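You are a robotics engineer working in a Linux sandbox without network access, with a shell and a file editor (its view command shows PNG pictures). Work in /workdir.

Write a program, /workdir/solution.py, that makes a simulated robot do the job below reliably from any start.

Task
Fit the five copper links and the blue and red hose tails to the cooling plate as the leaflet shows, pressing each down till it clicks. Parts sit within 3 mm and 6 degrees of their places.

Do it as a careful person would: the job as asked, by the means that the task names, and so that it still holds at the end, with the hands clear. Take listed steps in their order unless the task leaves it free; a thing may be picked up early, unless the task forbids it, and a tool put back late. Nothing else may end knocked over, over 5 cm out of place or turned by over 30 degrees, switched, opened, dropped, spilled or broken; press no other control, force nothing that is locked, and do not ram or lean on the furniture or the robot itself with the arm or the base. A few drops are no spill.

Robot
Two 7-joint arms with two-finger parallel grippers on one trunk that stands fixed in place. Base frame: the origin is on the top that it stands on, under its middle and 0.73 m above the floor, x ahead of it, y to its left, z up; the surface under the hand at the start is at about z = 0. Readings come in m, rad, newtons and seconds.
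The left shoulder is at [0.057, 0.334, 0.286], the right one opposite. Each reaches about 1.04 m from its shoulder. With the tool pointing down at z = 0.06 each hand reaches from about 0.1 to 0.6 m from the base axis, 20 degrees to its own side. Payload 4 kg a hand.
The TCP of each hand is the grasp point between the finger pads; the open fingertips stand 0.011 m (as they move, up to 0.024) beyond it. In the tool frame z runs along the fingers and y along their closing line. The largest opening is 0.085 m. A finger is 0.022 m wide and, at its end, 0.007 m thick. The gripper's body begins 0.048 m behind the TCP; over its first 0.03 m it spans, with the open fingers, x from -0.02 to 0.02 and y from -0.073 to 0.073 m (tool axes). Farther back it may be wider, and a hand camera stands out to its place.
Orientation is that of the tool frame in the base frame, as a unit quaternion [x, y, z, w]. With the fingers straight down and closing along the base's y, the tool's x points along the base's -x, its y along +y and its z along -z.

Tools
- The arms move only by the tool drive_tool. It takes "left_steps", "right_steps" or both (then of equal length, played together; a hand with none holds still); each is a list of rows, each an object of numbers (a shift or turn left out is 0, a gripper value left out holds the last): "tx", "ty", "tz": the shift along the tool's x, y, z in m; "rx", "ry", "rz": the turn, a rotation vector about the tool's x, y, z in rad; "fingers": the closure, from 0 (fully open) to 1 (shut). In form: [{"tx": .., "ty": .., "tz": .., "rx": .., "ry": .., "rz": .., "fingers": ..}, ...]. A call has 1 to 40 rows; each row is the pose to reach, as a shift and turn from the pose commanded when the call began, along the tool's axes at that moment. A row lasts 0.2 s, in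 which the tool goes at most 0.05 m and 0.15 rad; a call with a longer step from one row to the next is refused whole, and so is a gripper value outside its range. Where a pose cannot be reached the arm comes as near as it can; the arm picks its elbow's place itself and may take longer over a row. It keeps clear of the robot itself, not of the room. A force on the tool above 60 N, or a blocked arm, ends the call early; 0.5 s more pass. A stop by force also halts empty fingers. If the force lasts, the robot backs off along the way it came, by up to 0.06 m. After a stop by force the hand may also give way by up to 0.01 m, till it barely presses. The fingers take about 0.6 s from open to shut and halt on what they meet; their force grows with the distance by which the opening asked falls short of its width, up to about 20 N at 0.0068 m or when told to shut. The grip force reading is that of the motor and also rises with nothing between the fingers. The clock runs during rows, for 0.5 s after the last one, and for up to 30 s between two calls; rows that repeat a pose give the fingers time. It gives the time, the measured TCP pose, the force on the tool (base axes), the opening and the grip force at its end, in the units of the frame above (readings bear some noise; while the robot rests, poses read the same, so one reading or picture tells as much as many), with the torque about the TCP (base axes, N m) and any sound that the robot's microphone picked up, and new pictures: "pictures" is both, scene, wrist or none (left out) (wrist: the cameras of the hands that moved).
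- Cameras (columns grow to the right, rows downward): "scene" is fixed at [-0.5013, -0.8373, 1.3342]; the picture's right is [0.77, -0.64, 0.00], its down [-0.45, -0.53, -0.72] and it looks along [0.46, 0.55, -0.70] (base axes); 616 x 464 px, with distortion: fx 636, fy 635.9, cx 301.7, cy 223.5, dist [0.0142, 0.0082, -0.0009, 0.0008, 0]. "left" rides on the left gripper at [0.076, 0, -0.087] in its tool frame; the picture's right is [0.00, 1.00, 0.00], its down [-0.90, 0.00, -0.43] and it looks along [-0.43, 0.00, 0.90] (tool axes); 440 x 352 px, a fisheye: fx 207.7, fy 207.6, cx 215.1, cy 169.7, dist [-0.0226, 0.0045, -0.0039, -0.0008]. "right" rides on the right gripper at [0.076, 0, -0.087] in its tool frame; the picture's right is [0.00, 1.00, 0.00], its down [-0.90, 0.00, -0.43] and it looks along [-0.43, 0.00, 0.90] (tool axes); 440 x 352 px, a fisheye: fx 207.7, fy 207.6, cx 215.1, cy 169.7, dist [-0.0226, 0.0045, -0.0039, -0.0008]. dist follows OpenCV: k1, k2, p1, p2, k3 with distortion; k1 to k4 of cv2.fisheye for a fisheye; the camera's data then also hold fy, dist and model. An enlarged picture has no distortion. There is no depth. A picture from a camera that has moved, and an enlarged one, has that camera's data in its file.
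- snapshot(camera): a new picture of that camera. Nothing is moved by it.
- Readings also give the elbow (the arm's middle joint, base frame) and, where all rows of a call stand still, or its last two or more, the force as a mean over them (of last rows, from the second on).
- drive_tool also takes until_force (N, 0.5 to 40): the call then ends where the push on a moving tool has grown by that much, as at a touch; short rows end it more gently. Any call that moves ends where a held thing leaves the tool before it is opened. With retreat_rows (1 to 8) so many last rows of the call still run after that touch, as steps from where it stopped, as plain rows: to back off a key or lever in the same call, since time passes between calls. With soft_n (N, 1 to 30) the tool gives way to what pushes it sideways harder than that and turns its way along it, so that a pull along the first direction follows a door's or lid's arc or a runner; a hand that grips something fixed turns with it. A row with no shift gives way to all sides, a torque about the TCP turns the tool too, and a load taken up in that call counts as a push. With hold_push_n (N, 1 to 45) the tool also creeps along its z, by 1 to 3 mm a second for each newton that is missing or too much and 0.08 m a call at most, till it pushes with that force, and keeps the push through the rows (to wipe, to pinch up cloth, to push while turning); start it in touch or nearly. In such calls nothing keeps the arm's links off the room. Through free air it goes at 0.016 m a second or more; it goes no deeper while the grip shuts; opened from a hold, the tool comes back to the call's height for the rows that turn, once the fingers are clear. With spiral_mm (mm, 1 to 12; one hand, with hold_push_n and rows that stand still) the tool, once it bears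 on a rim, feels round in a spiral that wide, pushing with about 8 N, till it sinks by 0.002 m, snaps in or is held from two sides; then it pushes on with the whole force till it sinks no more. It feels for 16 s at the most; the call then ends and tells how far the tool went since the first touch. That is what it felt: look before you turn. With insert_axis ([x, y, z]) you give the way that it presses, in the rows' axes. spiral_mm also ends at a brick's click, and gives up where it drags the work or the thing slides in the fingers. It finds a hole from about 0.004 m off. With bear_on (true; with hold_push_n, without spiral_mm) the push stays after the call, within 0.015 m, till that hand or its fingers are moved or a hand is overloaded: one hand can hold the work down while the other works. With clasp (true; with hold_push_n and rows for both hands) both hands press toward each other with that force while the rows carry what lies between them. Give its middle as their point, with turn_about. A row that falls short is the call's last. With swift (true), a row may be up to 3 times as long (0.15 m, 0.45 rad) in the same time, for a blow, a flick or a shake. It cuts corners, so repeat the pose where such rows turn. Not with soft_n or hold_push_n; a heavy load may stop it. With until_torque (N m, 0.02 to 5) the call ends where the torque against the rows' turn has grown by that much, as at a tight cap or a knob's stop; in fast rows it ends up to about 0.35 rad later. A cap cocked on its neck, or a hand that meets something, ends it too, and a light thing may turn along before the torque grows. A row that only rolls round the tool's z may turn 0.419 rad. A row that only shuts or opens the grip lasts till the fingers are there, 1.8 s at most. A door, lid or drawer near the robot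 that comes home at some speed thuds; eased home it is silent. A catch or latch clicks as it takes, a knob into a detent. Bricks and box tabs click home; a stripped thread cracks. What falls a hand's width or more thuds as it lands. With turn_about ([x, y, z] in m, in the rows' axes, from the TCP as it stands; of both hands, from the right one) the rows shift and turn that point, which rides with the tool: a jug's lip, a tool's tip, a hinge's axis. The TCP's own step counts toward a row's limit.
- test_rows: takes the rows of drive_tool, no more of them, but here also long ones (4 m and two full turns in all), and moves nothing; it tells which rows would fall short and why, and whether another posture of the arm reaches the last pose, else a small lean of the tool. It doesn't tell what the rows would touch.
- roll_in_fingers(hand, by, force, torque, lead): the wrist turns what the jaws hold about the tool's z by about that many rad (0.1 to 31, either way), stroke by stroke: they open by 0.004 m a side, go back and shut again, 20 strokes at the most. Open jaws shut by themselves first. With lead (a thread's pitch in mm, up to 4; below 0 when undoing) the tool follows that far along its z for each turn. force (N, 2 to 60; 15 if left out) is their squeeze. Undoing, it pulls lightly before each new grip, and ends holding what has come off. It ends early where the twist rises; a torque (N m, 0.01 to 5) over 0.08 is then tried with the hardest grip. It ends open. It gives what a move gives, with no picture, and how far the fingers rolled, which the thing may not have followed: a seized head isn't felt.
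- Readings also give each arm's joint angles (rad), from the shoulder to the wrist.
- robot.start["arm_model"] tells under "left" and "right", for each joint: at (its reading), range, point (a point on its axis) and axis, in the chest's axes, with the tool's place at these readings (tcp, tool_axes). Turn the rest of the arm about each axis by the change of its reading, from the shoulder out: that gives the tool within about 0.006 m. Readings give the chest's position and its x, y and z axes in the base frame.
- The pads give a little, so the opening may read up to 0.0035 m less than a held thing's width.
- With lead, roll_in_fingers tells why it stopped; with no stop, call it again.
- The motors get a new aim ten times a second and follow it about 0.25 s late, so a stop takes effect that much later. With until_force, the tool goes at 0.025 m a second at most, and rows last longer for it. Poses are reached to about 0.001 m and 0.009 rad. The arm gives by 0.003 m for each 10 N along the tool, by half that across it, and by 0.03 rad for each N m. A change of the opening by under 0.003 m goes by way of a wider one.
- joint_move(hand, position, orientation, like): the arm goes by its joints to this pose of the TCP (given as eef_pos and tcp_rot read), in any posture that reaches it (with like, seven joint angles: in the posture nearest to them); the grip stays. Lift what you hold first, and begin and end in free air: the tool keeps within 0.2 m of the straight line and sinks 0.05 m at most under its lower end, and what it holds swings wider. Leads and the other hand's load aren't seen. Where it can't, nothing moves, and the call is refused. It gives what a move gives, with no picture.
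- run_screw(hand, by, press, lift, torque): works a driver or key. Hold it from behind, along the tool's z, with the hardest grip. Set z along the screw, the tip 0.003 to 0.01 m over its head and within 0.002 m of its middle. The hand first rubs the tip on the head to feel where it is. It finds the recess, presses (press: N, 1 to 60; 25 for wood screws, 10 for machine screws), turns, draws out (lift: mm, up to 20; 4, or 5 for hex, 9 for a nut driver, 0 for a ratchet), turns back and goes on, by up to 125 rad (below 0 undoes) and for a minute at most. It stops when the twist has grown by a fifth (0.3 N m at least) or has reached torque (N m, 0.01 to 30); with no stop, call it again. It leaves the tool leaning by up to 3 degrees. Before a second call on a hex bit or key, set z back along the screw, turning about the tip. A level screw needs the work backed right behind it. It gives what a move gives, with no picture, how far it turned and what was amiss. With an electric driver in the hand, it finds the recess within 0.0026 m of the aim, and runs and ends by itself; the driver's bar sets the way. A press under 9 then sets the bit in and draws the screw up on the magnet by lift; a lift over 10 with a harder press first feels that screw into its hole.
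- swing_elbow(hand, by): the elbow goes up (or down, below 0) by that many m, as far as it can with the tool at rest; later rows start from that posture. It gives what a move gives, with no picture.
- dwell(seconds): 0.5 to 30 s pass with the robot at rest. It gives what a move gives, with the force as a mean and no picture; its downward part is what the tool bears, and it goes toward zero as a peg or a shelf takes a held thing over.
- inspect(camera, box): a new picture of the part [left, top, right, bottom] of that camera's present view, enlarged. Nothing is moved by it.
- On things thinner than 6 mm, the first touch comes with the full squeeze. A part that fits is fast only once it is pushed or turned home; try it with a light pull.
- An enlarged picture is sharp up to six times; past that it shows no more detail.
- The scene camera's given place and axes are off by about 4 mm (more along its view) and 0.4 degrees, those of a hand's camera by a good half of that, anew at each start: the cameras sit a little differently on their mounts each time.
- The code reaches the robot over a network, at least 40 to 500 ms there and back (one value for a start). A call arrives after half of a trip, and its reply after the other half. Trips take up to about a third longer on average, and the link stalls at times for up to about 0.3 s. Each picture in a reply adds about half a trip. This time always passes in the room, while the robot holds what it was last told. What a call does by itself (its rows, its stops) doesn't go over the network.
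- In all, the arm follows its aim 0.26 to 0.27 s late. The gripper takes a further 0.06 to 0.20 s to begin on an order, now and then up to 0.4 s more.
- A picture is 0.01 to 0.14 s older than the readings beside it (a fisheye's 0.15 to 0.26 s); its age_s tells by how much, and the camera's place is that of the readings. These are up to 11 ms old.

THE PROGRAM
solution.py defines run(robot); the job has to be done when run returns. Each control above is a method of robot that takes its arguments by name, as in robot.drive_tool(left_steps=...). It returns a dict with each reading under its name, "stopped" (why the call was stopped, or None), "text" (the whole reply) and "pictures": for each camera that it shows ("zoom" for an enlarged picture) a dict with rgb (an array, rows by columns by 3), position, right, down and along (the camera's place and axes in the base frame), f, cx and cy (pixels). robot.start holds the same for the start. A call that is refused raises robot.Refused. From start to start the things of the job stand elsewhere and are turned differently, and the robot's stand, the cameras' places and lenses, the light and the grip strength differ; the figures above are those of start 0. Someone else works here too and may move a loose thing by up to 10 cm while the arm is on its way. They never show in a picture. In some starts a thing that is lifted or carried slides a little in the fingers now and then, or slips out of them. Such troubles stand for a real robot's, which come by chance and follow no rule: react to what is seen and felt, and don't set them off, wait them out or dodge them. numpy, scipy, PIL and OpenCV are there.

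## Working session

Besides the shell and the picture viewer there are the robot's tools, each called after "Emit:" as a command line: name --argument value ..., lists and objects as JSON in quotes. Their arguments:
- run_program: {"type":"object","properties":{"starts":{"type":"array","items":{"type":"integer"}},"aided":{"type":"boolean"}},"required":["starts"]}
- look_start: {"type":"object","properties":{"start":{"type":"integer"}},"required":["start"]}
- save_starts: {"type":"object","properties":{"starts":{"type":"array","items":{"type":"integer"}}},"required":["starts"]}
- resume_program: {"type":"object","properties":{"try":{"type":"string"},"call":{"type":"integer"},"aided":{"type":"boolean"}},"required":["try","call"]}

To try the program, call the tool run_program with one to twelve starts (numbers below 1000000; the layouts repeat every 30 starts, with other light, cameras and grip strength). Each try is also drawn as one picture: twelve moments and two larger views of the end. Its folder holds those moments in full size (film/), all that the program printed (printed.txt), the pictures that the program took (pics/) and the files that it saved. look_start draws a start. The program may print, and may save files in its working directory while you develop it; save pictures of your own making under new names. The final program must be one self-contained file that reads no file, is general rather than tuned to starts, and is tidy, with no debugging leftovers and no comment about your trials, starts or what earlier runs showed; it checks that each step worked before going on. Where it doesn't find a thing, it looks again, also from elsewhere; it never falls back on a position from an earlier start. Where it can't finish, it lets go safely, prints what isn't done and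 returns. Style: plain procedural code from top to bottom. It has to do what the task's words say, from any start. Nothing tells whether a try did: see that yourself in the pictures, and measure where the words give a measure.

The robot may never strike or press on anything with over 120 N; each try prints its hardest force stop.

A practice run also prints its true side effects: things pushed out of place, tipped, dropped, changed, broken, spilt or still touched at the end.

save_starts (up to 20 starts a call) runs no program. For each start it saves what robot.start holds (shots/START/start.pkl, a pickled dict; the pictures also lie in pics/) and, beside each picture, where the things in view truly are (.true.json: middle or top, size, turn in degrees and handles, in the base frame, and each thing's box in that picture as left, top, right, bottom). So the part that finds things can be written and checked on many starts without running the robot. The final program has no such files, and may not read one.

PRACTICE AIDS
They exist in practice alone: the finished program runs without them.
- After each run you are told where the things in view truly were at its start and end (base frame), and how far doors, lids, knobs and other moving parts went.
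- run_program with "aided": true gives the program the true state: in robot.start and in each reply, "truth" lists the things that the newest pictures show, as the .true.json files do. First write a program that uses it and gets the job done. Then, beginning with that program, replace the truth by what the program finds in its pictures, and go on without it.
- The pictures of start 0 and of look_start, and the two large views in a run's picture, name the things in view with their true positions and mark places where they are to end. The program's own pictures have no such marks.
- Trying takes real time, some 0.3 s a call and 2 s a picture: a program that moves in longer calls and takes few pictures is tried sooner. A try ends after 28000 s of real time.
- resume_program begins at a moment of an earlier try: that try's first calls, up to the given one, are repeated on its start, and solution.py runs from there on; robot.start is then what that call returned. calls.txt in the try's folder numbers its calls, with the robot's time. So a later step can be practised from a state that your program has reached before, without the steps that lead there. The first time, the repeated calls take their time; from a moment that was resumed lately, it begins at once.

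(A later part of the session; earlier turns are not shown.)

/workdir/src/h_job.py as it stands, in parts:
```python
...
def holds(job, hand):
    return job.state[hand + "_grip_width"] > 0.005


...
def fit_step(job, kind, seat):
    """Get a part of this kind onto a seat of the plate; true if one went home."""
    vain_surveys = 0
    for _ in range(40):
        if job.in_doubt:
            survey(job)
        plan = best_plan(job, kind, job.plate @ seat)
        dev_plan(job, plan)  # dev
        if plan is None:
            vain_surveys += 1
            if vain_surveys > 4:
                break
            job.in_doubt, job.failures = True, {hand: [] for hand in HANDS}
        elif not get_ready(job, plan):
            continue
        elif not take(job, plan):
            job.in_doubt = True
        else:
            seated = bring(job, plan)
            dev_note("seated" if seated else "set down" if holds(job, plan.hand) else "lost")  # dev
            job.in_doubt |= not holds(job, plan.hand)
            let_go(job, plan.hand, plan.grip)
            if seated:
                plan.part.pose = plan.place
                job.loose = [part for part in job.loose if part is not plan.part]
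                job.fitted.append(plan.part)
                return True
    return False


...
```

Emit:
run_program --starts '[120,121,122,123,124,125,126,127,128,129]'

```text
start 120: the program ran to its end; ended at 516 s after 247 calls; force stops 0; side effects: none; picture: runs/021_start120/film.png
truly, at the start (base frame, m): copper link middle [0.437, 0.36, 0.042], turned -131.0 degrees; copper link middle [0.18, 0.03, 0.03], turned -49.0 degrees; copper link middle [0.238, 0.372, 0.042], turned -124.0 degrees; copper link middle [0.469, -0.183, 0.037], turned 1.0 degrees; copper link middle [0.16, -0.137, 0.009], turned 101.0 degrees; blue hose tail middle [0.441, -0.086, 0.038], turned -20.0 degrees; red hose tail middle [0.421, -0.291, 0.038], turned 38.0 degrees; cooling plate middle [0.313, 0.055, 0.042], turned -90.0 degrees; leaflet middle [0.597, 0.131, 0.133], turned -91.0 degrees; cooling kit board middle [0.343, 0.055, 0.018], turned -90.0 degrees; orange polishing cloth middle [0.566, 0.501, 0.021]
truly, at the end (base frame, m): copper link middle [0.347, 0.009, 0.084], turned 90.0 degrees; copper link middle [0.347, 0.101, 0.084], turned -90.0 degrees; copper link middle [0.279, 0.055, 0.084], turned 90.0 degrees; copper link middle [0.279, 0.147, 0.084], turned 90.0 degrees; copper link middle [0.279, -0.037, 0.084], turned 90.0 degrees; blue hose tail middle [0.347, 0.17, 0.081], turned 91.0 degrees; red hose tail middle [0.347, -0.06, 0.081], turned -24.0 degrees; orange polishing cloth middle [0.566, 0.501, 0.021]; blue t-shirt middle [0.605, -0.342, 0.044]; leaflet middle [0.597, 0.131, 0.133], turned -91.0 degrees; cooling plate middle [0.313, 0.055, 0.042], turned -90.0 degrees; cooling kit board middle [0.343, 0.055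, 0.018], turned -90.0 degrees
All seven parts are home.

start 121: the program ran to its end; ended at 770 s after 359 calls; force stops 0; side effects: none; picture: runs/021_start121/film.png
truly, at the start (base frame, m): copper link middle [0.329, 0.316, 0.042], turned -92.0 degrees; copper link middle [0.173, 0.304, 0.009], turned -168.0 degrees; copper link middle [0.425, 0.312, 0.042], turned -97.0 degrees; copper link middle [0.204, 0.064, 0.037], turned 117.0 degrees; copper link middle [0.425, -0.319, 0.042], turned 158.0 degrees; blue hose tail middle [0.194, -0.207, 0.026], turned 50.0 degrees; red hose tail middle [0.425, -0.007, 0.038], turned 20.0 degrees; leaflet middle [0.611, -0.048, 0.133], turned -85.0 degrees; cooling plate middle [0.313, 0.005, 0.042], turned -90.0 degrees; cooling kit board middle [0.343, 0.005, 0.018], turned -90.0 degrees; blue t-shirt middle [0.605, -0.392, 0.044]; orange polishing cloth middle [0.566, 0.451, 0.021]
truly, at the end (base frame, m): copper link middle [0.279, 0.005, 0.084], turned 90.0 degrees; copper link middle [0.279, -0.087, 0.084], turned 90.0 degrees; copper link middle [0.347, -0.041, 0.084], turned 90.0 degrees; copper link middle [0.279, 0.097, 0.084], turned 90.0 degrees; copper link middle [0.347, 0.051, 0.084], turned -90.0 degrees; blue hose tail middle [0.347, 0.12, 0.081], turned 49.0 degrees; red hose tail middle [0.347, -0.11, 0.081], turned -72.0 degrees; orange polishing cloth middle [0.566, 0.451, 0.021]; blue t-shirt middle [0.605, -0.392, 0.044]; leaflet middle [0.611, -0.048, 0.133], turned -85.0 degrees; cooling plate middle [0.313, 0.005, 0.042], turned -90.0 degrees; cooling kit board middle [0.343, 0.005, 0.018], turned -90.0 degrees
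All seven parts are home.

start 122: the program ran to its end; ended at 898 s after 397 calls; force stops 0; side effects: none; picture: runs/021_start122/film.png
truly, at the start (base frame, m): copper link middle [0.197, 0.184, 0.037], turned 175.0 degrees; copper link middle [0.246, 0.289, 0.042], turned 180.0 degrees; copper link middle [0.386, 0.187, 0.042], turned 152.0 degrees; copper link middle [0.453, -0.198, 0.042], turned 91.0 degrees; copper link middle [0.186, -0.127, 0.03], turned 48.0 degrees; blue hose tail middle [0.407, -0.003, 0.038], turned 2.0 degrees; red hose tail middle [0.423, -0.139, 0.038], turned -86.0 degrees; leaflet middle [0.608, 0.064, 0.133], turned -94.0 degrees; cooling plate middle [0.313, 0.005, 0.042], turned -90.0 degrees; blue t-shirt middle [0.605, -0.392, 0.044]; cooling kit board middle [0.343, 0.005, 0.018], turned -90.0 degrees; orange polishing cloth middle [0.566, 0.451, 0.021]
truly, at the end (base frame, m): copper link middle [0.279, 0.005, 0.084], turned 90.0 degrees; copper link middle [0.279, 0.097, 0.084], turned 90.0 degrees; copper link middle [0.347, -0.041, 0.084], turned 90.0 degrees; copper link middle [0.347, 0.051, 0.084], turned 90.0 degrees; copper link middle [0.279, -0.087, 0.084], turned 90.0 degrees; blue hose tail middle [0.347, 0.12, 0.081], turned 60.0 degrees; red hose tail middle [0.347, -0.11, 0.081], turned -160.0 degrees; orange polishing cloth middle [0.566, 0.451, 0.021]; blue t-shirt middle [0.605, -0.392, 0.044]; leaflet middle [0.608, 0.064, 0.133], turned -94.0 degrees; cooling plate middle [0.313, 0.005, 0.042], turned -90.0 degrees; cooling kit board middle [0.343, 0.005, 0.018], turned -90.0 degrees
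All seven parts are home.

start 123: the program ran to its end; ended at 427 s after 207 calls; force stops 0; side effects: none; picture: runs/021_start123/film.png
truly, at the start (base frame, m): copper link middle [0.435, 0.095, 0.042], turned 150.0 degrees; copper link middle [0.477, 0.24, 0.037], turned -10.0 degrees; copper link middle [0.183, 0.218, 0.03], turned 57.0 degrees; copper link middle [0.205, -0.345, 0.037], turned 148.0 degrees; copper link middle [0.421, -0.354, 0.042], turned -164.0 degrees; blue hose tail middle [0.444, -0.237, 0.038], turned -172.0 degrees; red hose tail middle [0.182, -0.221, 0.026], turned 24.0 degrees; leaflet middle [0.606, -0.077, 0.133], turned -89.0 degrees; cooling plate middle [0.313, -0.045, 0.042], turned -90.0 degrees; cooling kit board middle [0.343, -0.045, 0.018], turned -90.0 degrees; blue t-shirt middle [0.605, -0.442, 0.044]; orange polishing cloth middle [0.566, 0.401, 0.021]
truly, at the end (base frame, m): copper link middle [0.347, 0.001, 0.084], turned 90.0 degrees; copper link middle [0.279, -0.045, 0.084], turned -90.0 degrees; copper link middle [0.279, 0.047, 0.084], turned 90.0 degrees; copper link middle [0.279, -0.137, 0.084], turned 90.0 degrees; copper link middle [0.347, -0.091, 0.084], turned -90.0 degrees; blue hose tail middle [0.347, 0.07, 0.081], turned 175.0 degrees; red hose tail middle [0.347, -0.16, 0.081], turned -26.0 degrees; orange polishing cloth middle [0.566, 0.401, 0.021]; blue t-shirt middle [0.605, -0.442, 0.044]; cooling plate middle [0.313, -0.045, 0.042], turned -90.0 degrees; leaflet middle [0.606, -0.077, 0.133], turned -89.0 degrees; cooling kit board middle [0.343, -0.045, 0.018], turned -90.0 degrees
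All seven parts are home.

start 124: the program ran to its end; ended at 508 s after 196 calls; force stops 0; side effects: none; picture: runs/021_start124/film.png
truly, at the start (base frame, m): copper link middle [0.401, 0.256, 0.042], turned -146.0 degrees; copper link middle [0.42, 0.056, 0.042], turned 111.0 degrees; copper link middle [0.261, 0.315, 0.042], turned 169.0 degrees; copper link middle [0.272, -0.28, 0.042], turned 30.0 degrees; copper link middle [0.201, -0.053, 0.037], turned 42.0 degrees; blue hose tail middle [0.217, -0.194, 0.038], turned -158.0 degrees; red hose tail middle [0.443, -0.266, 0.038], turned 168.0 degrees; leaflet middle [0.623, -0.063, 0.133], turned -88.0 degrees; cooling plate middle [0.313, 0.005, 0.042], turned -90.0 degrees; orange polishing cloth middle [0.566, 0.451, 0.021]; cooling kit board middle [0.343, 0.005, 0.018], turned -90.0 degrees; blue t-shirt middle [0.605, -0.392, 0.044]
truly, at the end (base frame, m): copper link middle [0.347, -0.041, 0.084], turned 90.0 degrees; copper link middle [0.347, 0.051, 0.084], turned 90.0 degrees; copper link middle [0.279, -0.087, 0.084], turned 90.0 degrees; copper link middle [0.279, 0.005, 0.084], turned 90.0 degrees; copper link middle [0.279, 0.097, 0.084], turned 90.0 degrees; blue hose tail middle [0.347, 0.12, 0.081], turned -138.0 degrees; red hose tail middle [0.347, -0.11, 0.081], turned 89.0 degrees; orange polishing cloth middle [0.566, 0.451, 0.021]; blue t-shirt middle [0.605, -0.392, 0.044]; leaflet middle [0.623, -0.063, 0.133], turned -88.0 degrees; cooling plate middle [0.313, 0.005, 0.042], turned -90.0 degrees; cooling kit board middle [0.343, 0.005, 0.018], turned -90.0 degrees
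All seven parts are home.

start 125: the program ran to its end; ended at 430 s after 200 calls; force stops 0; side effects: none; picture: runs/021_start125/film.png
truly, at the start (base frame, m): copper link middle [0.343, 0.146, 0.042], turned 125.0 degrees; copper link middle [0.116, 0.018, 0.03], turned -178.0 degrees; copper link middle [0.195, 0.215, 0.042], turned -2.0 degrees; copper link middle [0.187, -0.368, 0.042], turned 11.0 degrees; copper link middle [0.14, -0.252, 0.03], turned -80.0 degrees; blue hose tail middle [0.258, -0.394, 0.038], turned -20.0 degrees; red hose tail middle [0.276, -0.283, 0.038], turned 153.0 degrees; leaflet middle [0.569, -0.062, 0.133], turned -89.0 degrees; blue t-shirt middle [0.555, -0.492, 0.044]; orange polishing cloth middle [0.516, 0.351, 0.021]; cooling plate middle [0.263, -0.095, 0.042], turned -90.0 degrees; cooling kit board middle [0.293, -0.095, 0.018], turned -90.0 degrees
truly, at the end (base frame, m): copper link middle [0.297, -0.049, 0.084], turned 90.0 degrees; copper link middle [0.297, -0.141, 0.084], turned -90.0 degrees; copper link middle [0.229, -0.003, 0.084], turned -91.0 degrees; copper link middle [0.229, -0.095, 0.084], turned 90.0 degrees; copper link middle [0.229, -0.187, 0.084], turned -90.0 degrees; blue hose tail middle [0.297, 0.02, 0.081], turned -63.0 degrees; red hose tail middle [0.297, -0.21, 0.081], turned 93.0 degrees; orange polishing cloth middle [0.516, 0.351, 0.021]; blue t-shirt middle [0.555, -0.492, 0.044]; cooling plate middle [0.263, -0.095, 0.042], turned -90.0 degrees; cooling kit board middle [0.293, -0.095, 0.018], turned -90.0 degrees; leaflet middle [0.569, -0.062, 0.133], turned -89.0 degrees
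All seven parts are home.

start 126: the program ran to its end; ended at 543 s after 223 calls; force stops 0; side effects: none; picture: runs/021_start126/film.png
truly, at the start (base frame, m): copper link middle [0.405, 0.277, 0.042], turned -31.0 degrees; copper link middle [0.405, -0.097, 0.042], turned -83.0 degrees; copper link middle [0.184, 0.133, 0.036], turned -19.0 degrees; copper link middle [0.388, -0.418, 0.037], turned -77.0 degrees; copper link middle [0.274, -0.357, 0.042], turned -139.0 degrees; blue hose tail middle [0.192, -0.028, 0.026], turned -74.0 degrees; red hose tail middle [0.177, -0.14, 0.009], turned -88.0 degrees; leaflet middle [0.603, -0.091, 0.133], turned -90.0 degrees; blue t-shirt middle [0.605, -0.442, 0.044]; cooling plate middle [0.313, -0.045, 0.042], turned -90.0 degrees; cooling kit board middle [0.343, -0.045, 0.018], turned -90.0 degrees; orange polishing cloth middle [0.566, 0.401, 0.021]
truly, at the end (base frame, m): copper link middle [0.347, 0.001, 0.084], turned -90.0 degrees; copper link middle [0.279, -0.045, 0.084], turned -90.0 degrees; copper link middle [0.279, -0.137, 0.084], turned 90.0 degrees; copper link middle [0.347, -0.091, 0.084], turned 90.0 degrees; copper link middle [0.279, 0.047, 0.084], turned -90.0 degrees; blue hose tail middle [0.347, 0.07, 0.081], turned 61.0 degrees; red hose tail middle [0.347, -0.16, 0.081], turned 17.0 degrees; orange polishing cloth middle [0.566, 0.401, 0.021]; blue t-shirt middle [0.605, -0.442, 0.044]; leaflet middle [0.603, -0.091, 0.133], turned -90.0 degrees; cooling plate middle [0.313, -0.045, 0.042], turned -90.0 degrees; cooling kit board middle [0.343, -0.045, 0.018], turned -90.0 degrees
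All seven parts are home.

start 127: the program ran to its end; ended at 444 s after 210 calls; force stops 0; side effects: none; picture: runs/021_start127/film.png
truly, at the start (base frame, m): copper link middle [0.193, 0.185, 0.037], turned -174.0 degrees; copper link middle [0.185, 0.106, 0.03], turned -44.0 degrees; copper link middle [0.234, 0.358, 0.042], turned 32.0 degrees; copper link middle [0.414, -0.273, 0.042], turned -3.0 degrees; copper link middle [0.309, -0.236, 0.042], turned 99.0 degrees; blue hose tail middle [0.438, -0.179, 0.038], turned 178.0 degrees; red hose tail middle [0.454, -0.084, 0.038], turned -71.0 degrees; leaflet middle [0.609, 0.004, 0.133], turned -92.0 degrees; cooling plate middle [0.313, 0.055, 0.042], turned -90.0 degrees; cooling kit board middle [0.343, 0.055, 0.018], turned -90.0 degrees; blue t-shirt middle [0.605, -0.342, 0.044]
truly, at the end (base frame, m): copper link middle [0.279, -0.037, 0.084], turned -90.0 degrees; copper link middle [0.279, 0.147, 0.084], turned -90.0 degrees; copper link middle [0.279, 0.055, 0.084], turned -90.0 degrees; copper link middle [0.347, 0.101, 0.084], turned 90.0 degrees; copper link middle [0.347, 0.009, 0.084], turned 90.0 degrees; blue hose tail middle [0.347, 0.17, 0.081], turned 148.0 degrees; red hose tail middle [0.347, -0.06, 0.081], turned -149.0 degrees; orange polishing cloth middle [0.566, 0.501, 0.021]; blue t-shirt middle [0.605, -0.342, 0.044]; leaflet middle [0.609, 0.004, 0.133], turned -92.0 degrees; cooling plate middle [0.313, 0.055, 0.042], turned -90.0 degrees; cooling kit board middle [0.343, 0.055, 0.018], turned -90.0 degrees
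All seven parts are home.

start 128: the program ran to its end; ended at 602 s after 271 calls; force stops 0; side effects: none; picture: runs/021_start128/film.png
truly, at the start (base frame, m): copper link middle [0.356, 0.268, 0.042], turned 149.0 degrees; copper link middle [0.43, -0.021, 0.042], turned -50.0 degrees; copper link middle [0.452, 0.291, 0.042], turned 98.0 degrees; copper link middle [0.151, -0.239, 0.009], turned -129.0 degrees; copper link middle [0.4, -0.221, 0.042], turned 98.0 degrees; blue hose tail middle [0.288, -0.279, 0.038], turned -54.0 degrees; red hose tail middle [0.394, -0.327, 0.038], turned 70.0 degrees; blue t-shirt middle [0.605, -0.392, 0.044]; leaflet middle [0.603, 0.026, 0.133], turned -86.0 degrees; cooling plate middle [0.313, 0.005, 0.042], turned -90.0 degrees; cooling kit board middle [0.343, 0.005, 0.018], turned -90.0 degrees; orange polishing cloth middle [0.566, 0.451, 0.021]
truly, at the end (base frame, m): copper link middle [0.279, 0.005, 0.084], turned 90.0 degrees; copper link middle [0.347, 0.051, 0.084], turned -90.0 degrees; copper link middle [0.347, -0.041, 0.084], turned 90.0 degrees; copper link middle [0.279, -0.087, 0.084], turned 90.0 degrees; copper link middle [0.279, 0.097, 0.084], turned 90.0 degrees; blue hose tail middle [0.347, 0.12, 0.081], turned -129.0 degrees; red hose tail middle [0.347, -0.11, 0.081], turned 9.0 degrees; orange polishing cloth middle [0.566, 0.451, 0.021]; blue t-shirt middle [0.605, -0.392, 0.044]; cooling plate middle [0.313, 0.005, 0.042], turned -90.0 degrees; cooling kit board middle [0.343, 0.005, 0.018], turned -90.0 degrees
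All seven parts are home.

start 129: the program ran to its end; ended at 649 s after 262 calls; force stops 0; side effects: none; picture: runs/021_start129/film.png
truly, at the start (base frame, m): copper link middle [0.185, -0.016, 0.03], turned 78.0 degrees; copper link middle [0.427, 0.119, 0.042], turned -132.0 degrees; copper link middle [0.423, 0.212, 0.042], turned -50.0 degrees; copper link middle [0.163, -0.244, 0.009], turned -58.0 degrees; copper link middle [0.19, -0.332, 0.036], turned 39.0 degrees; blue hose tail middle [0.453, -0.258, 0.038], turned 33.0 degrees; red hose tail middle [0.377, -0.488, 0.009], turned 19.0 degrees; leaflet middle [0.616, -0.044, 0.133], turned -89.0 degrees; cooling kit board middle [0.343, -0.095, 0.018], turned -90.0 degrees; cooling plate middle [0.313, -0.095, 0.042], turned -90.0 degrees; blue t-shirt middle [0.605, -0.492, 0.044]
truly, at the end (base frame, m): copper link middle [0.347, -0.049, 0.084], turned 90.0 degrees; copper link middle [0.279, -0.003, 0.084], turned -90.0 degrees; copper link middle [0.347, -0.141, 0.084], turned -90.0 degrees; copper link middle [0.279, -0.187, 0.084], turned -91.0 degrees; copper link middle [0.279, -0.095, 0.084], turned 90.0 degrees; blue hose tail middle [0.347, 0.02, 0.081], turned 19.0 degrees; red hose tail middle [0.347, -0.21, 0.081], turned -101.0 degrees; orange polishing cloth middle [0.566, 0.351, 0.021]; blue t-shirt middle [0.605, -0.492, 0.044]; leaflet middle [0.616, -0.044, 0.133], turned -89.0 degrees; cooling plate middle [0.313, -0.095, 0.042], turned -90.0 degrees; cooling kit board middle [0.343, -0.095, 0.018], turned -90.0 degrees
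All seven parts are home.
```

```bash
cd /workdir; head -5 runs/021_start122/calls.txt | cut -c1-200; sed -n '70,78p' runs/021_start122/calls.txt | cut -c1-200; ls runs/021_start122 runs/021_start122/film; cat runs/021_start122/printed.txt
```

```text
1 3.1 s drive_tool
2 8.5 s joint_move
3 15.6 s joint_move
4 18.5 s drive_tool
5 21.3 s joint_move
70 173.1 s drive_tool
71 174.6 s drive_tool
72 176.7 s drive_tool
73 179.6 s drive_tool
74 185.0 s joint_move
75 189.2 s joint_move
76 189.3 s test_rows
77 191.6 s drive_tool
78 191.8 s inspect
runs/021_start122:
calls.txt
film
film.png
pics
printed.txt
solution.py

runs/021_start122/film:
00_0s.png
01_29s.png
02_72s.png
03_104s.png
04_144s.png
05_209s.png
06_267s.png
07_373s.png
08_464s.png
09_578s.png
10_813s.png
11_898s.png
All seven parts are home.
```

View /workdir/runs/021_start122/film.png

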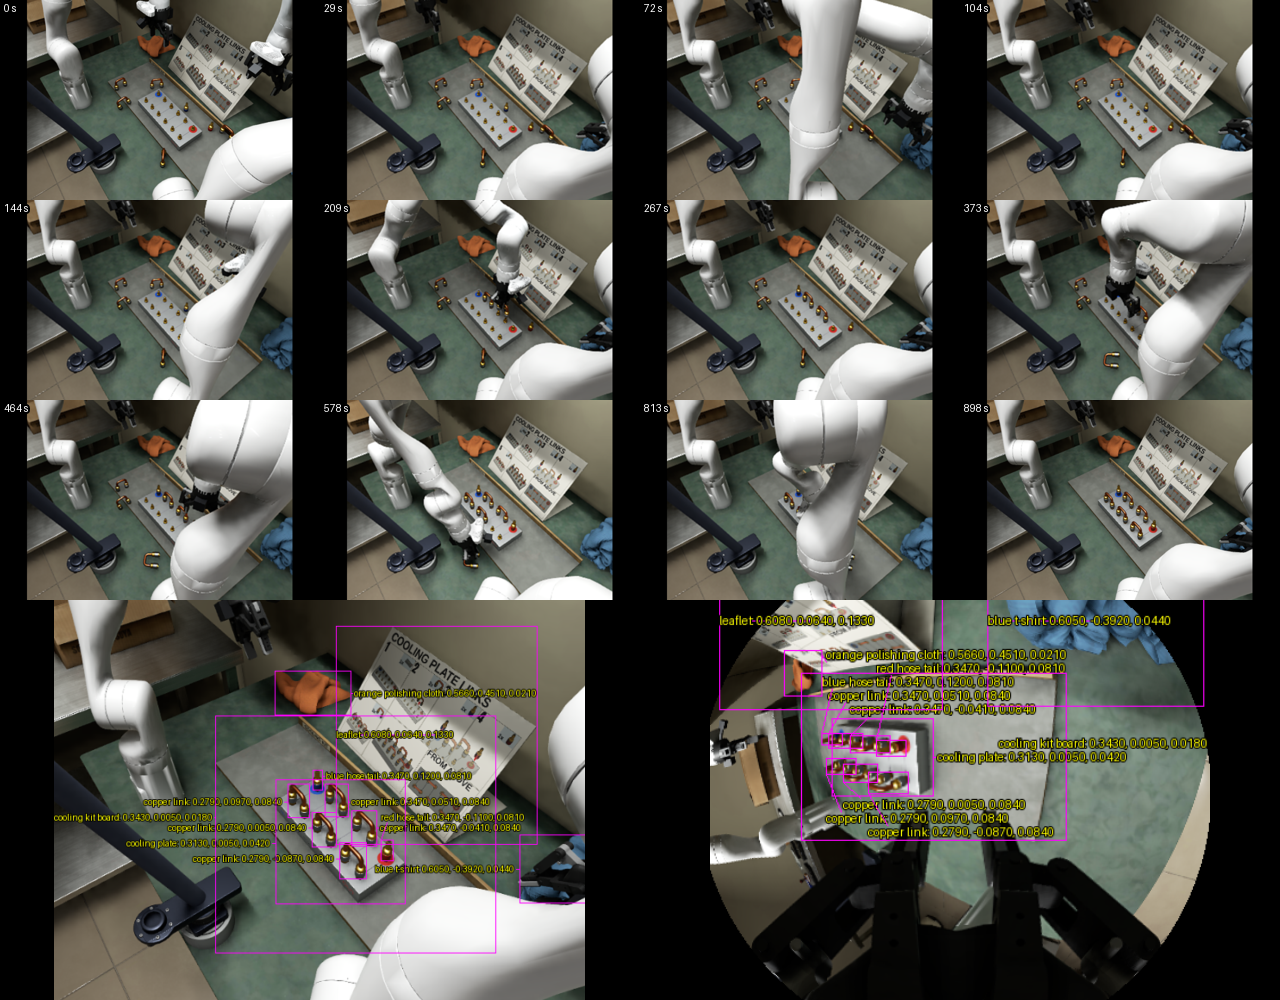

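```bash
cd /workdir && awk '$2>225 && $2<400' runs/021_start122/calls.txt | awk '{printf "%s:%s:%s ",$1,int($2),substr($4,1,5)}'; echo; ls runs/021_start122/pics | grep png | tr '\n' ' '; for d in runs/021*; do echo -n "$d surveys: "; grep -c snapshot $d/calls.txt | awk '{print $1/12}'; done
```

```text
94:227:joint 95:227:test_ 96:230:drive 97:230:inspe 98:232:drive 99:235:drive 100:237:drive 101:240:drive 102:243:drive 103:244:drive 104:244:inspe 105:245:inspe 106:248:drive 107:249:drive 108:252:drive 109:254:drive 110:255:drive 111:257:drive 112:260:drive 113:267:joint 114:271:joint 115:271:test_ 116:273:drive 117:274:inspe 118:276:drive 119:279:drive 120:281:drive 121:283:drive 122:286:drive 123:288:drive 124:288:inspe 125:289:inspe 126:291:drive 127:293:drive 128:296:drive 129:297:drive 130:299:drive 131:301:drive 132:304:drive 133:310:joint 134:316:joint 135:316:test_ 136:319:drive 137:319:inspe 138:321:drive 139:324:drive 140:326:drive 141:329:drive 142:330:drive 143:332:drive 144:333:joint 145:338:joint 146:340:drive 147:340:snaps 148:343:drive 149:343:snaps 150:346:drive 151:346:snaps 152:349:drive 153:350:snaps 154:352:drive 155:353:snaps 156:355:drive 157:356:snaps 158:360:joint 159:362:joint 160:365:drive 161:365:snaps 162:369:drive 163:369:snaps 164:373:drive 165:373:snaps 166:376:drive 167:376:snaps 168:379:drive 169:379:snaps 170:382:drive 171:382:snaps 172:390:joint 173:394:joint 174:394:test_ 175:396:drive 176:396:inspe 177:399:drive 
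000_left.png 000_right.png 000_scene.png 012_left.png 014_left.png 017_left.png 019_left.png 022_left.png 024_left.png 029_right.png 032_right.png 034_right.png 037_right.png 039_right.png 042_right.png 049_zoom.png 052_zoom.png 054_zoom.png 058_zoom.png 062_zoom.png 065_zoom.png 067_zoom.png 071_zoom.png 076_zoom.png 085_zoom.png 086_zoom.png 100_zoom.png 108_zoom.png 109_zoom.png 122_zoom.png 130_zoom.png 131_zoom.png 145_zoom.png 153_zoom.png 154_zoom.png 168_zoom.png 179_left.png 181_left.png 183_left.png 185_left.png 188_left.png 190_left.png 194_right.png 196_right.png 199_right.png 201_right.png 203_right.png 205_right.png 211_zoom.png 222_left.png 224_left.png 226_left.png 228_left.png 230_left.png 232_left.png 239_right.png 241_right.png 243_right.png 245_right.png 248_right.png 250_right.png 255_zoom.png 264_zoom.png 265_zoom.png 277_zoom.png 285_zoom.png 286_zoom.png 299_zoom.png 313_left.png 315_left.png 317_left.png 320_left.png 322_left.png 324_left.png 330_right.png 332_right.png 334_right.png 337_right.png 339_right.png 341_right.png 349_zoom.png 355_zoom.png 356_zoom.png 368_zoom.png 378_left.png 381_left.png 383_left.png 385_left.png 387_left.png 389_left.png 393_right.png 395_right.png 397_right.png 399_right.png 401_right.png 403_right.png 408_zoom.png 418_zoom.png 419_zoom.png 430_zoom.png 437_zoom.png 438_zoom.png runs/021_start120 surveys: 1
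runs/021_start121 surveys: 3
runs/021_start122 surveys: 5
runs/021_start123 surveys: 1
runs/021_start124 surveys: 1
runs/021_start125 surveys: 1
runs/021_start126 surveys: 1
runs/021_start127 surveys: 1
runs/021_start128 surveys: 2
runs/021_start129 surveys: 1
```

```bash
cd /workdir && python3 - <<'EOF'
import cv2,numpy as np,json
d='runs/021_start122/'
ims=[cv2.resize(cv2.imread(d+f),(400,330)) for f in ['film/06_267s.png','pics/153_zoom.png','pics/168_zoom.png','pics/183_left.png','pics/199_right.png','pics/211_zoom.png']]
cv2.imwrite('pics/m1.png',np.vstack([np.hstack(ims[:3]),np.hstack(ims[3:])]))
EOF
```

```text
(no output)
```

View /workdir/pics/m1.png

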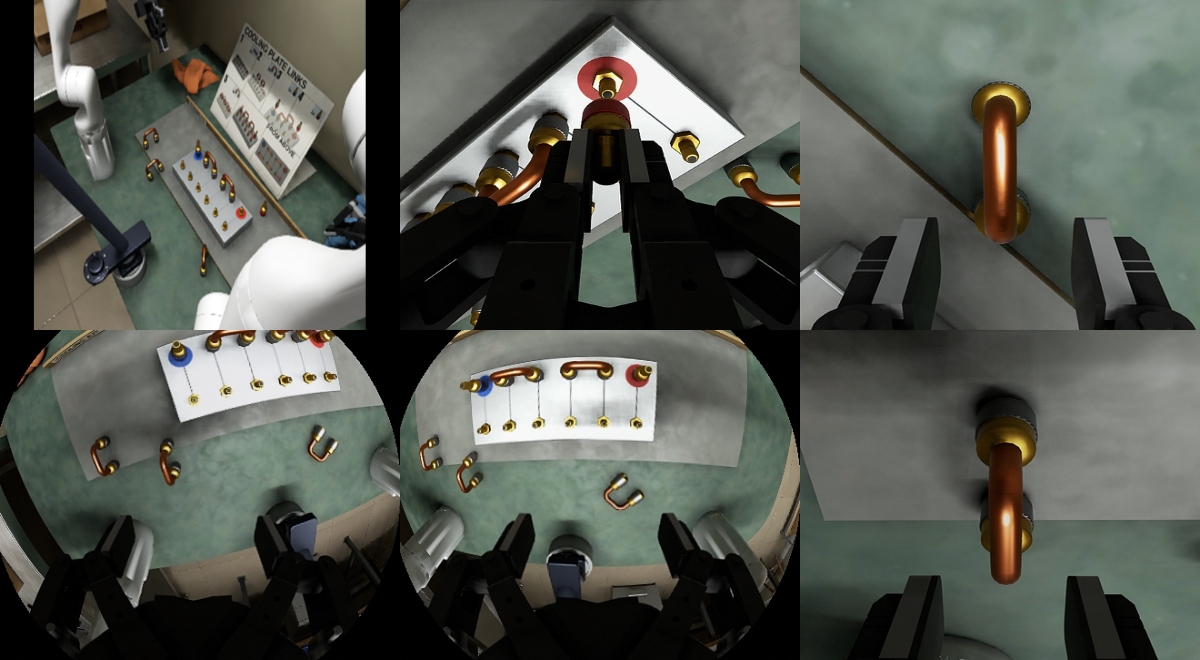

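```bash
cd /workdir && python3 - <<'EOF'
s=open('src/h_job.py').read()
a='''            job.in_doubt |= not holds(job, plan.hand)
'''
b='''            if not holds(job, plan.hand):
                print(f"A part slipped out of the {plan.hand} hand; looking for it.")
                job.in_doubt = True
'''
assert a in s
open('src/h_job.py','w').write(s.replace(a,b))
EOF
python3 dev/build.py
```

```text
1352 lines
```

Emit:
run_program --starts '[130,131,132,133,134,135,136,137,138,139,141,142]' --aided true

```text
start 130: the program ran to its end; ended at 734 s after 321 calls; force stops 1, the hardest at 60 N; side effects: none; picture: runs/022_start130/film.png
truly, at the start (base frame, m): copper link middle [0.182, 0.294, 0.035], turned -159.0 degrees; copper link middle [0.407, 0.032, 0.042], turned 67.0 degrees; copper link middle [0.366, 0.295, 0.042], turned -7.0 degrees; copper link middle [0.364, -0.326, 0.042], turned -25.0 degrees; copper link middle [0.239, -0.249, 0.042], turned -27.0 degrees; blue hose tail middle [0.176, -0.002, 0.026], turned 79.0 degrees; red hose tail middle [0.404, -0.228, 0.038], turned 69.0 degrees; leaflet middle [0.63, -0.033, 0.133], turned -90.0 degrees; cooling plate middle [0.313, 0.005, 0.042], turned -90.0 degrees; cooling kit board middle [0.343, 0.005, 0.018], turned -90.0 degrees; orange polishing cloth middle [0.566, 0.451, 0.021]; blue t-shirt middle [0.605, -0.392, 0.044]
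truly, at the end (base frame, m): copper link middle [0.279, -0.087, 0.084], turned -90.0 degrees; copper link middle [0.279, 0.097, 0.084], turned 90.0 degrees; copper link middle [0.347, 0.051, 0.084], turned -90.0 degrees; copper link middle [0.347, -0.041, 0.084], turned 90.0 degrees; copper link middle [0.279, 0.005, 0.084], turned -90.0 degrees; blue hose tail middle [0.347, 0.12, 0.081], turned -153.0 degrees; red hose tail middle [0.347, -0.11, 0.081], turned -1.0 degrees; orange polishing cloth middle [0.566, 0.451, 0.021]; blue t-shirt middle [0.605, -0.392, 0.044]; cooling plate middle [0.313, 0.005, 0.042], turned -90.0 degrees; cooling kit board middle [0.343, 0.005, 0.018], turned -90.0 degrees
A part slipped out of the left hand; looking for it.
A part slipped out of the left hand; looking for it.
A part slipped out of the left hand; looking for it.
All seven parts are home.

start 131: the program ran to its end; ended at 490 s after 205 calls; force stops 0; side effects: none; picture: runs/022_start131/film.png
truly, at the start (base frame, m): copper link middle [0.236, 0.303, 0.042], turned -122.0 degrees; copper link middle [0.193, 0.192, 0.03], turned -79.0 degrees; copper link middle [0.197, 0.027, 0.037], turned -34.0 degrees; copper link middle [0.368, -0.182, 0.042], turned -175.0 degrees; copper link middle [0.41, 0.096, 0.042], turned 83.0 degrees; blue hose tail middle [0.396, -0.353, 0.038], turned 147.0 degrees; red hose tail middle [0.486, -0.249, 0.026], turned 2.0 degrees; leaflet middle [0.592, 0.026, 0.133], turned -91.0 degrees; cooling plate middle [0.313, 0.005, 0.042], turned -90.0 degrees; orange polishing cloth middle [0.566, 0.451, 0.021]; cooling kit board middle [0.343, 0.005, 0.018], turned -90.0 degrees; blue t-shirt middle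 [0.605, -0.392, 0.044]
truly, at the end (base frame, m): copper link middle [0.279, -0.087, 0.084], turned -90.0 degrees; copper link middle [0.279, 0.005, 0.084], turned -90.0 degrees; copper link middle [0.347, -0.041, 0.084], turned -90.0 degrees; copper link middle [0.347, 0.051, 0.084], turned -90.0 degrees; copper link middle [0.279, 0.097, 0.084], turned 90.0 degrees; blue hose tail middle [0.347, 0.12, 0.081], turned 100.0 degrees; red hose tail middle [0.347, -0.11, 0.081], turned -103.0 degrees; orange polishing cloth middle [0.566, 0.451, 0.021]; blue t-shirt middle [0.605, -0.392, 0.044]; cooling plate middle [0.313, 0.005, 0.042], turned -90.0 degrees; leaflet middle [0.592, 0.026, 0.133], turned -91.0 degrees; cooling kit board middle [0.343, 0.005, 0.018], turned -90.0 degrees
All seven parts are home.

start 132: the program ran to its end; ended at 465 s after 195 calls; force stops 0; side effects: none; picture: runs/022_start132/film.png
truly, at the start (base frame, m): copper link middle [0.142, 0.224, 0.03], turned -67.0 degrees; copper link middle [0.114, 0.021, 0.03], turned -113.0 degrees; copper link middle [0.393, 0.228, 0.042], turned 101.0 degrees; copper link middle [0.177, -0.227, 0.042], turned 139.0 degrees; copper link middle [0.302, -0.349, 0.042], turned -5.0 degrees; blue hose tail middle [0.404, -0.219, 0.038], turned -30.0 degrees; red hose tail middle [0.167, -0.052, 0.038], turned -30.0 degrees; leaflet middle [0.581, 0.08, 0.133], turned -91.0 degrees; orange polishing cloth middle [0.516, 0.451, 0.021]; blue t-shirt middle [0.555, -0.392, 0.044]
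truly, at the end (base frame, m): copper link middle [0.229, 0.097, 0.084], turned -90.0 degrees; copper link middle [0.229, -0.087, 0.084], turned -90.0 degrees; copper link middle [0.297, 0.051, 0.084], turned 90.0 degrees; copper link middle [0.229, 0.005, 0.084], turned 90.0 degrees; copper link middle [0.297, -0.041, 0.084], turned 90.0 degrees; blue hose tail middle [0.297, 0.12, 0.081], turned -89.0 degrees; red hose tail middle [0.297, -0.11, 0.081], turned 31.0 degrees; orange polishing cloth middle [0.516, 0.451, 0.021]; blue t-shirt middle [0.555, -0.392, 0.044]; leaflet middle [0.581, 0.08, 0.133], turned -91.0 degrees; cooling plate middle [0.263, 0.005, 0.042], turned -90.0 degrees; cooling kit board middle [0.293, 0.005, 0.018], turned -90.0 degrees
All seven parts are home.

start 133: the program ran to its end; ended at 431 s after 196 calls; force stops 0; side effects: none; picture: runs/022_start133/film.png
truly, at the start (base frame, m): copper link middle [0.182, 0.245, 0.03], turned 121.0 degrees; copper link middle [0.182, 0.061, 0.03], turned -81.0 degrees; copper link middle [0.282, 0.24, 0.042], turned -50.0 degrees; copper link middle [0.191, -0.074, 0.03], turned 106.0 degrees; copper link middle [0.452, -0.338, 0.042], turned 104.0 degrees; blue hose tail middle [0.353, -0.189, 0.038], turned -34.0 degrees; red hose tail middle [0.313, -0.295, 0.038], turned 91.0 degrees; leaflet middle [0.592, 0.023, 0.133], turned -89.0 degrees; cooling plate middle [0.313, 0.005, 0.042], turned -90.0 degrees; cooling kit board middle [0.343, 0.005, 0.018], turned -90.0 degrees; blue t-shirt middle [0.605, -0.392, 0.044]; orange polishing cloth middle [0.566, 0.451, 0.021]
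truly, at the end (base frame, m): copper link middle [0.279, -0.087, 0.084], turned 90.0 degrees; copper link middle [0.347, 0.051, 0.084], turned -90.0 degrees; copper link middle [0.279, 0.005, 0.084], turned -90.0 degrees; copper link middle [0.347, -0.041, 0.084], turned 90.0 degrees; copper link middle [0.279, 0.097, 0.084], turned -90.0 degrees; blue hose tail middle [0.347, 0.12, 0.081], turned -65.0 degrees; red hose tail middle [0.347, -0.11, 0.081], turned 30.0 degrees; orange polishing cloth middle [0.566, 0.451, 0.021]; blue t-shirt middle [0.605, -0.392, 0.044]; cooling plate middle [0.313, 0.005, 0.042], turned -90.0 degrees; leaflet middle [0.592, 0.023, 0.133], turned -89.0 degrees; cooling kit board middle [0.343, 0.005, 0.018], turned -90.0 degrees
All seven parts are home.

start 134: the program ran to its end; ended at 627 s after 277 calls; force stops 0; side effects: none; picture: runs/022_start134/film.png
truly, at the start (base frame, m): copper link middle [0.475, 0.33, 0.037], turned 37.0 degrees; copper link middle [0.19, 0.241, 0.03], turned -124.0 degrees; copper link middle [0.45, -0.031, 0.042], turned -89.0 degrees; copper link middle [0.164, -0.061, 0.009], turned 114.0 degrees; copper link middle [0.178, -0.216, 0.03], turned 119.0 degrees; blue hose tail middle [0.268, -0.166, 0.038], turned -71.0 degrees; red hose tail middle [0.314, -0.203, 0.038], turned 160.0 degrees; cooling plate middle [0.313, 0.055, 0.042], turned -90.0 degrees; cooling kit board middle [0.343, 0.055, 0.018], turned -90.0 degrees; leaflet middle [0.607, -0.018, 0.133], turned -93.0 degrees; blue t-shirt middle [0.605, -0.342, 0.044]; orange polishing cloth middle [0.566, 0.501, 0.021]
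truly, at the end (base frame, m): copper link middle [0.279, 0.055, 0.084], turned -90.0 degrees; copper link middle [0.279, 0.147, 0.084], turned -90.0 degrees; copper link middle [0.347, 0.101, 0.084], turned -89.0 degrees; copper link middle [0.279, -0.037, 0.084], turned 90.0 degrees; copper link middle [0.347, 0.009, 0.084], turned 90.0 degrees; blue hose tail middle [0.347, 0.17, 0.081], turned -59.0 degrees; red hose tail middle [0.347, -0.06, 0.081], turned 69.0 degrees; orange polishing cloth middle [0.566, 0.501, 0.021]; blue t-shirt middle [0.605, -0.342, 0.044]; leaflet middle [0.607, -0.018, 0.133], turned -93.0 degrees; cooling plate middle [0.313, 0.055, 0.042], turned -90.0 degrees; cooling kit board middle [0.343, 0.055, 0.018], turned -90.0 degrees
A part slipped out of the right hand; looking for it.
All seven parts are home.

start 135: the program ran to its end; ended at 500 s after 233 calls; force stops 0; side effects: none; picture: runs/022_start135/film.png
truly, at the start (base frame, m): copper link middle [0.17, 0.035, 0.03], turned -41.0 degrees; copper link middle [0.435, 0.222, 0.042], turned 119.0 degrees; copper link middle [0.227, 0.313, 0.042], turned -103.0 degrees; copper link middle [0.215, -0.202, 0.037], turned -32.0 degrees; copper link middle [0.159, -0.159, 0.009], turned 125.0 degrees; blue hose tail middle [0.41, 0.066, 0.038], turned 93.0 degrees; red hose tail middle [0.283, -0.332, 0.038], turned 125.0 degrees; cooling plate middle [0.313, 0.005, 0.042], turned -90.0 degrees; cooling kit board middle [0.343, 0.005, 0.018], turned -90.0 degrees; leaflet middle [0.611, -0.023, 0.133], turned -96.0 degrees; orange polishing cloth middle [0.566, 0.451, 0.021]; blue t-shirt middle [0.605, -0.392, 0.044]
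truly, at the end (base frame, m): copper link middle [0.347, -0.041, 0.084], turned -90.0 degrees; copper link middle [0.347, 0.051, 0.084], turned 90.0 degrees; copper link middle [0.279, 0.005, 0.084], turned -90.0 degrees; copper link middle [0.279, 0.097, 0.084], turned -90.0 degrees; copper link middle [0.279, -0.087, 0.084], turned 90.0 degrees; blue hose tail middle [0.347, 0.12, 0.081], turned 168.0 degrees; red hose tail middle [0.347, -0.11, 0.081], turned 80.0 degrees; orange polishing cloth middle [0.566, 0.451, 0.021]; blue t-shirt middle [0.605, -0.392, 0.044]; cooling plate middle [0.313, 0.005, 0.042], turned -90.0 degrees; cooling kit board middle [0.343, 0.005, 0.018], turned -90.0 degrees; leaflet middle [0.611, -0.023, 0.133], turned -96.0 degrees
All seven parts are home.

start 136: the program ran to its end; ended at 532 s after 235 calls; force stops 0; side effects: none; picture: runs/022_start136/film.png
truly, at the start (base frame, m): copper link middle [0.177, 0.309, 0.042], turned 54.0 degrees; copper link middle [0.282, 0.332, 0.042], turned 61.0 degrees; copper link middle [0.116, 0.23, 0.03], turned 112.0 degrees; copper link middle [0.379, -0.115, 0.042], turned -112.0 degrees; copper link middle [0.118, -0.106, 0.03], turned -1.0 degrees; blue hose tail middle [0.118, 0.031, 0.009], turned 101.0 degrees; red hose tail middle [0.333, -0.284, 0.038], turned 40.0 degrees; leaflet middle [0.574, 0.065, 0.133], turned -88.0 degrees; cooling plate middle [0.263, 0.055, 0.042], turned -90.0 degrees; orange polishing cloth middle [0.516, 0.501, 0.021]; cooling kit board middle [0.293, 0.055, 0.018], turned -90.0 degrees; display kit board middle [0.493, -0.08, 0.768], turned -90.0 degrees
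truly, at the end (base frame, m): copper link middle [0.229, -0.037, 0.084], turned 90.0 degrees; copper link middle [0.229, 0.147, 0.084], turned 90.0 degrees; copper link middle [0.229, 0.055, 0.084], turned 90.0 degrees; copper link middle [0.297, 0.101, 0.084], turned -90.0 degrees; copper link middle [0.297, 0.009, 0.084], turned 90.0 degrees; blue hose tail middle [0.297, 0.17, 0.081], turned 48.0 degrees; red hose tail middle [0.297, -0.06, 0.081], turned -33.0 degrees; orange polishing cloth middle [0.516, 0.501, 0.021]; blue t-shirt middle [0.555, -0.342, 0.044]; cooling plate middle [0.263, 0.055, 0.042], turned -90.0 degrees; cooling kit board middle [0.293, 0.055, 0.018], turned -90.0 degrees
All seven parts are home.

start 137: the program ran to its end; ended at 682 s after 289 calls; force stops 0; side effects: none; picture: runs/022_start137/film.png
truly, at the start (base frame, m): copper link middle [0.108, 0.183, 0.009], turned 118.0 degrees; copper link middle [0.139, -0.091, 0.03], turned -59.0 degrees; copper link middle [0.133, 0.038, 0.03], turned 133.0 degrees; copper link middle [0.238, -0.325, 0.042], turned -171.0 degrees; copper link middle [0.264, -0.254, 0.042], turned 53.0 degrees; blue hose tail middle [0.135, -0.177, 0.026], turned -8.0 degrees; red hose tail middle [0.376, -0.261, 0.038], turned -147.0 degrees; leaflet middle [0.568, 0.093, 0.133], turned -91.0 degrees; cooling plate middle [0.263, -0.045, 0.042], turned -90.0 degrees; cooling kit board middle [0.293, -0.045, 0.018], turned -90.0 degrees; blue t-shirt middle [0.555, -0.442, 0.044]
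truly, at the end (base frame, m): copper link middle [0.229, -0.137, 0.084], turned -90.0 degrees; copper link middle [0.297, -0.091, 0.084], turned -90.0 degrees; copper link middle [0.229, 0.047, 0.084], turned 90.0 degrees; copper link middle [0.229, -0.045, 0.084], turned -90.0 degrees; copper link middle [0.297, 0.001, 0.084], turned 90.0 degrees; blue hose tail middle [0.297, 0.07, 0.081], turned -9.0 degrees; red hose tail middle [0.297, -0.16, 0.081], turned 138.0 degrees; orange polishing cloth middle [0.516, 0.401, 0.021]; blue t-shirt middle [0.555, -0.442, 0.044]; leaflet middle [0.568, 0.093, 0.133], turned -91.0 degrees; cooling plate middle [0.263, -0.045, 0.042], turned -90.0 degrees; cooling kit board middle [0.293, -0.045, 0.018], turned -90.0 degrees
All seven parts are home.

start 138: the program ran to its end; ended at 559 s after 231 calls; force stops 0; side effects: none; picture: runs/022_start138/film.png
truly, at the start (base frame, m): copper link middle [0.146, 0.068, 0.03], turned -86.0 degrees; copper link middle [0.378, 0.068, 0.042], turned -158.0 degrees; copper link middle [0.113, 0.175, 0.009], turned 74.0 degrees; copper link middle [0.383, -0.32, 0.042], turned 28.0 degrees; copper link middle [0.16, -0.072, 0.037], turned -112.0 degrees; blue hose tail middle [0.394, -0.185, 0.038], turned -77.0 degrees; red hose tail middle [0.357, 0.0, 0.038], turned 179.0 degrees; leaflet middle [0.555, -0.05, 0.133], turned -93.0 degrees; orange polishing cloth middle [0.516, 0.451, 0.021]; cooling plate middle [0.263, 0.005, 0.042], turned -90.0 degrees; cooling kit board middle [0.293, 0.005, 0.018], turned -90.0 degrees
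truly, at the end (base frame, m): copper link middle [0.229, 0.097, 0.084], turned -90.0 degrees; copper link middle [0.297, -0.041, 0.084], turned -90.0 degrees; copper link middle [0.229, -0.087, 0.084], turned -90.0 degrees; copper link middle [0.297, 0.051, 0.084], turned 90.0 degrees; copper link middle [0.229, 0.005, 0.084], turned -90.0 degrees; blue hose tail middle [0.297, 0.12, 0.081], turned -110.0 degrees; red hose tail middle [0.297, -0.11, 0.081], turned 102.0 degrees; orange polishing cloth middle [0.516, 0.451, 0.021]; blue t-shirt middle [0.555, -0.392, 0.044]; leaflet middle [0.555, -0.05, 0.133], turned -93.0 degrees; cooling plate middle [0.263, 0.005, 0.042], turned -90.0 degrees; cooling kit board middle [0.293, 0.005, 0.018], turned -90.0 degrees
All seven parts are home.

start 139: the program ran to its end; ended at 416 s after 193 calls; force stops 0; side effects: none; picture: runs/022_start139/film.png
truly, at the start (base frame, m): copper link middle [0.206, 0.245, 0.037], turned 124.0 degrees; copper link middle [0.191, 0.333, 0.037], turned 21.0 degrees; copper link middle [0.374, 0.294, 0.042], turned 105.0 degrees; copper link middle [0.239, -0.235, 0.042], turned -43.0 degrees; copper link middle [0.3, -0.145, 0.042], turned 77.0 degrees; blue hose tail middle [0.198, 0.106, 0.026], turned 143.0 degrees; red hose tail middle [0.375, -0.295, 0.038], turned 93.0 degrees; cooling plate middle [0.313, 0.055, 0.042], turned -90.0 degrees; cooling kit board middle [0.343, 0.055, 0.018], turned -90.0 degrees; leaflet middle [0.604, 0.122, 0.133], turned -90.0 degrees; blue t-shirt middle [0.605, -0.342, 0.044]
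truly, at the end (base frame, m): copper link middle [0.279, 0.055, 0.084], turned 90.0 degrees; copper link middle [0.279, -0.037, 0.084], turned 89.0 degrees; copper link middle [0.347, 0.009, 0.084], turned 90.0 degrees; copper link middle [0.279, 0.147, 0.084], turned -90.0 degrees; copper link middle [0.347, 0.101, 0.084], turned 90.0 degrees; blue hose tail middle [0.347, 0.17, 0.081], turned -113.0 degrees; red hose tail middle [0.347, -0.06, 0.081], turned 46.0 degrees; orange polishing cloth middle [0.566, 0.501, 0.021]; blue t-shirt middle [0.605, -0.342, 0.044]; leaflet middle [0.604, 0.122, 0.133], turned -90.0 degrees; cooling plate middle [0.313, 0.055, 0.042], turned -90.0 degrees; cooling kit board middle [0.343, 0.055, 0.018], turned -90.0 degrees
All seven parts are home.

start 141: the program ran to its end; ended at 479 s after 205 calls; force stops 0; side effects: none; picture: runs/022_start141/film.png
truly, at the start (base frame, m): copper link middle [0.209, -0.007, 0.037], turned 115.0 degrees; copper link middle [0.302, 0.172, 0.042], turned -77.0 degrees; copper link middle [0.435, 0.19, 0.042], turned 38.0 degrees; copper link middle [0.232, -0.368, 0.042], turned -11.0 degrees; copper link middle [0.417, -0.134, 0.042], turned 142.0 degrees; blue hose tail middle [0.448, -0.415, 0.038], turned -23.0 degrees; red hose tail middle [0.434, -0.25, 0.038], turned -139.0 degrees; leaflet middle [0.605, -0.1, 0.133], turned -95.0 degrees; cooling plate middle [0.313, -0.095, 0.042], turned -90.0 degrees; cooling kit board middle [0.343, -0.095, 0.018], turned -90.0 degrees; blue t-shirt middle [0.605, -0.492, 0.044]
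truly, at the end (base frame, m): copper link middle [0.279, -0.187, 0.084], turned -90.0 degrees; copper link middle [0.347, -0.049, 0.084], turned -90.0 degrees; copper link middle [0.279, -0.003, 0.084], turned -90.0 degrees; copper link middle [0.279, -0.095, 0.084], turned 90.0 degrees; copper link middle [0.347, -0.141, 0.084], turned -90.0 degrees; blue hose tail middle [0.347, 0.02, 0.081], turned -53.0 degrees; red hose tail middle [0.347, -0.21, 0.081], turned 159.0 degrees; orange polishing cloth middle [0.566, 0.351, 0.021]; blue t-shirt middle [0.605, -0.492, 0.044]; cooling plate middle [0.313, -0.095, 0.042], turned -90.0 degrees; cooling kit board middle [0.343, -0.095, 0.018], turned -90.0 degrees
All seven parts are home.

start 142: the program ran to its end; ended at 427 s after 195 calls; force stops 0; side effects: none; picture: runs/022_start142/film.png
truly, at the start (base frame, m): copper link middle [0.438, 0.148, 0.042], turned 138.0 degrees; copper link middle [0.443, 0.238, 0.042], turned 105.0 degrees; copper link middle [0.255, 0.293, 0.042], turned 10.0 degrees; copper link middle [0.168, 0.092, 0.03], turned -50.0 degrees; copper link middle [0.318, -0.278, 0.042], turned 61.0 degrees; blue hose tail middle [0.34, -0.18, 0.038], turned 60.0 degrees; red hose tail middle [0.448, -0.167, 0.038], turned -179.0 degrees; leaflet middle [0.604, -0.02, 0.133], turned -88.0 degrees; cooling plate middle [0.313, 0.005, 0.042], turned -90.0 degrees; cooling kit board middle [0.343, 0.005, 0.018], turned -90.0 degrees; blue t-shirt middle [0.605, -0.392, 0.044]; display lip middle [0.418, 0.145, 0.781], turned -90.0 degrees; display lip middle [0.464, 0.145, 0.781], turned -90.0 degrees; display lip middle [0.51, 0.145, 0.781], turned -90.0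 degrees; display lip middle [0.556, 0.145, 0.781], turned -90.0 degrees
truly, at the end (base frame, m): copper link middle [0.347, -0.041, 0.084], turned 90.0 degrees; copper link middle [0.347, 0.051, 0.084], turned 90.0 degrees; copper link middle [0.279, -0.087, 0.084], turned -90.0 degrees; copper link middle [0.279, 0.005, 0.084], turned -90.0 degrees; copper link middle [0.279, 0.097, 0.084], turned 90.0 degrees; blue hose tail middle [0.347, 0.12, 0.081], turned 59.0 degrees; red hose tail middle [0.347, -0.11, 0.081], turned 89.0 degrees; orange polishing cloth middle [0.566, 0.451, 0.021]; blue t-shirt middle [0.605, -0.392, 0.044]; cooling plate middle [0.313, 0.005, 0.042], turned -90.0 degrees; leaflet middle [0.604, -0.02, 0.133], turned -88.0 degrees; cooling kit board middle [0.343, 0.005, 0.018], turned -90.0 degrees
All seven parts are home.
```

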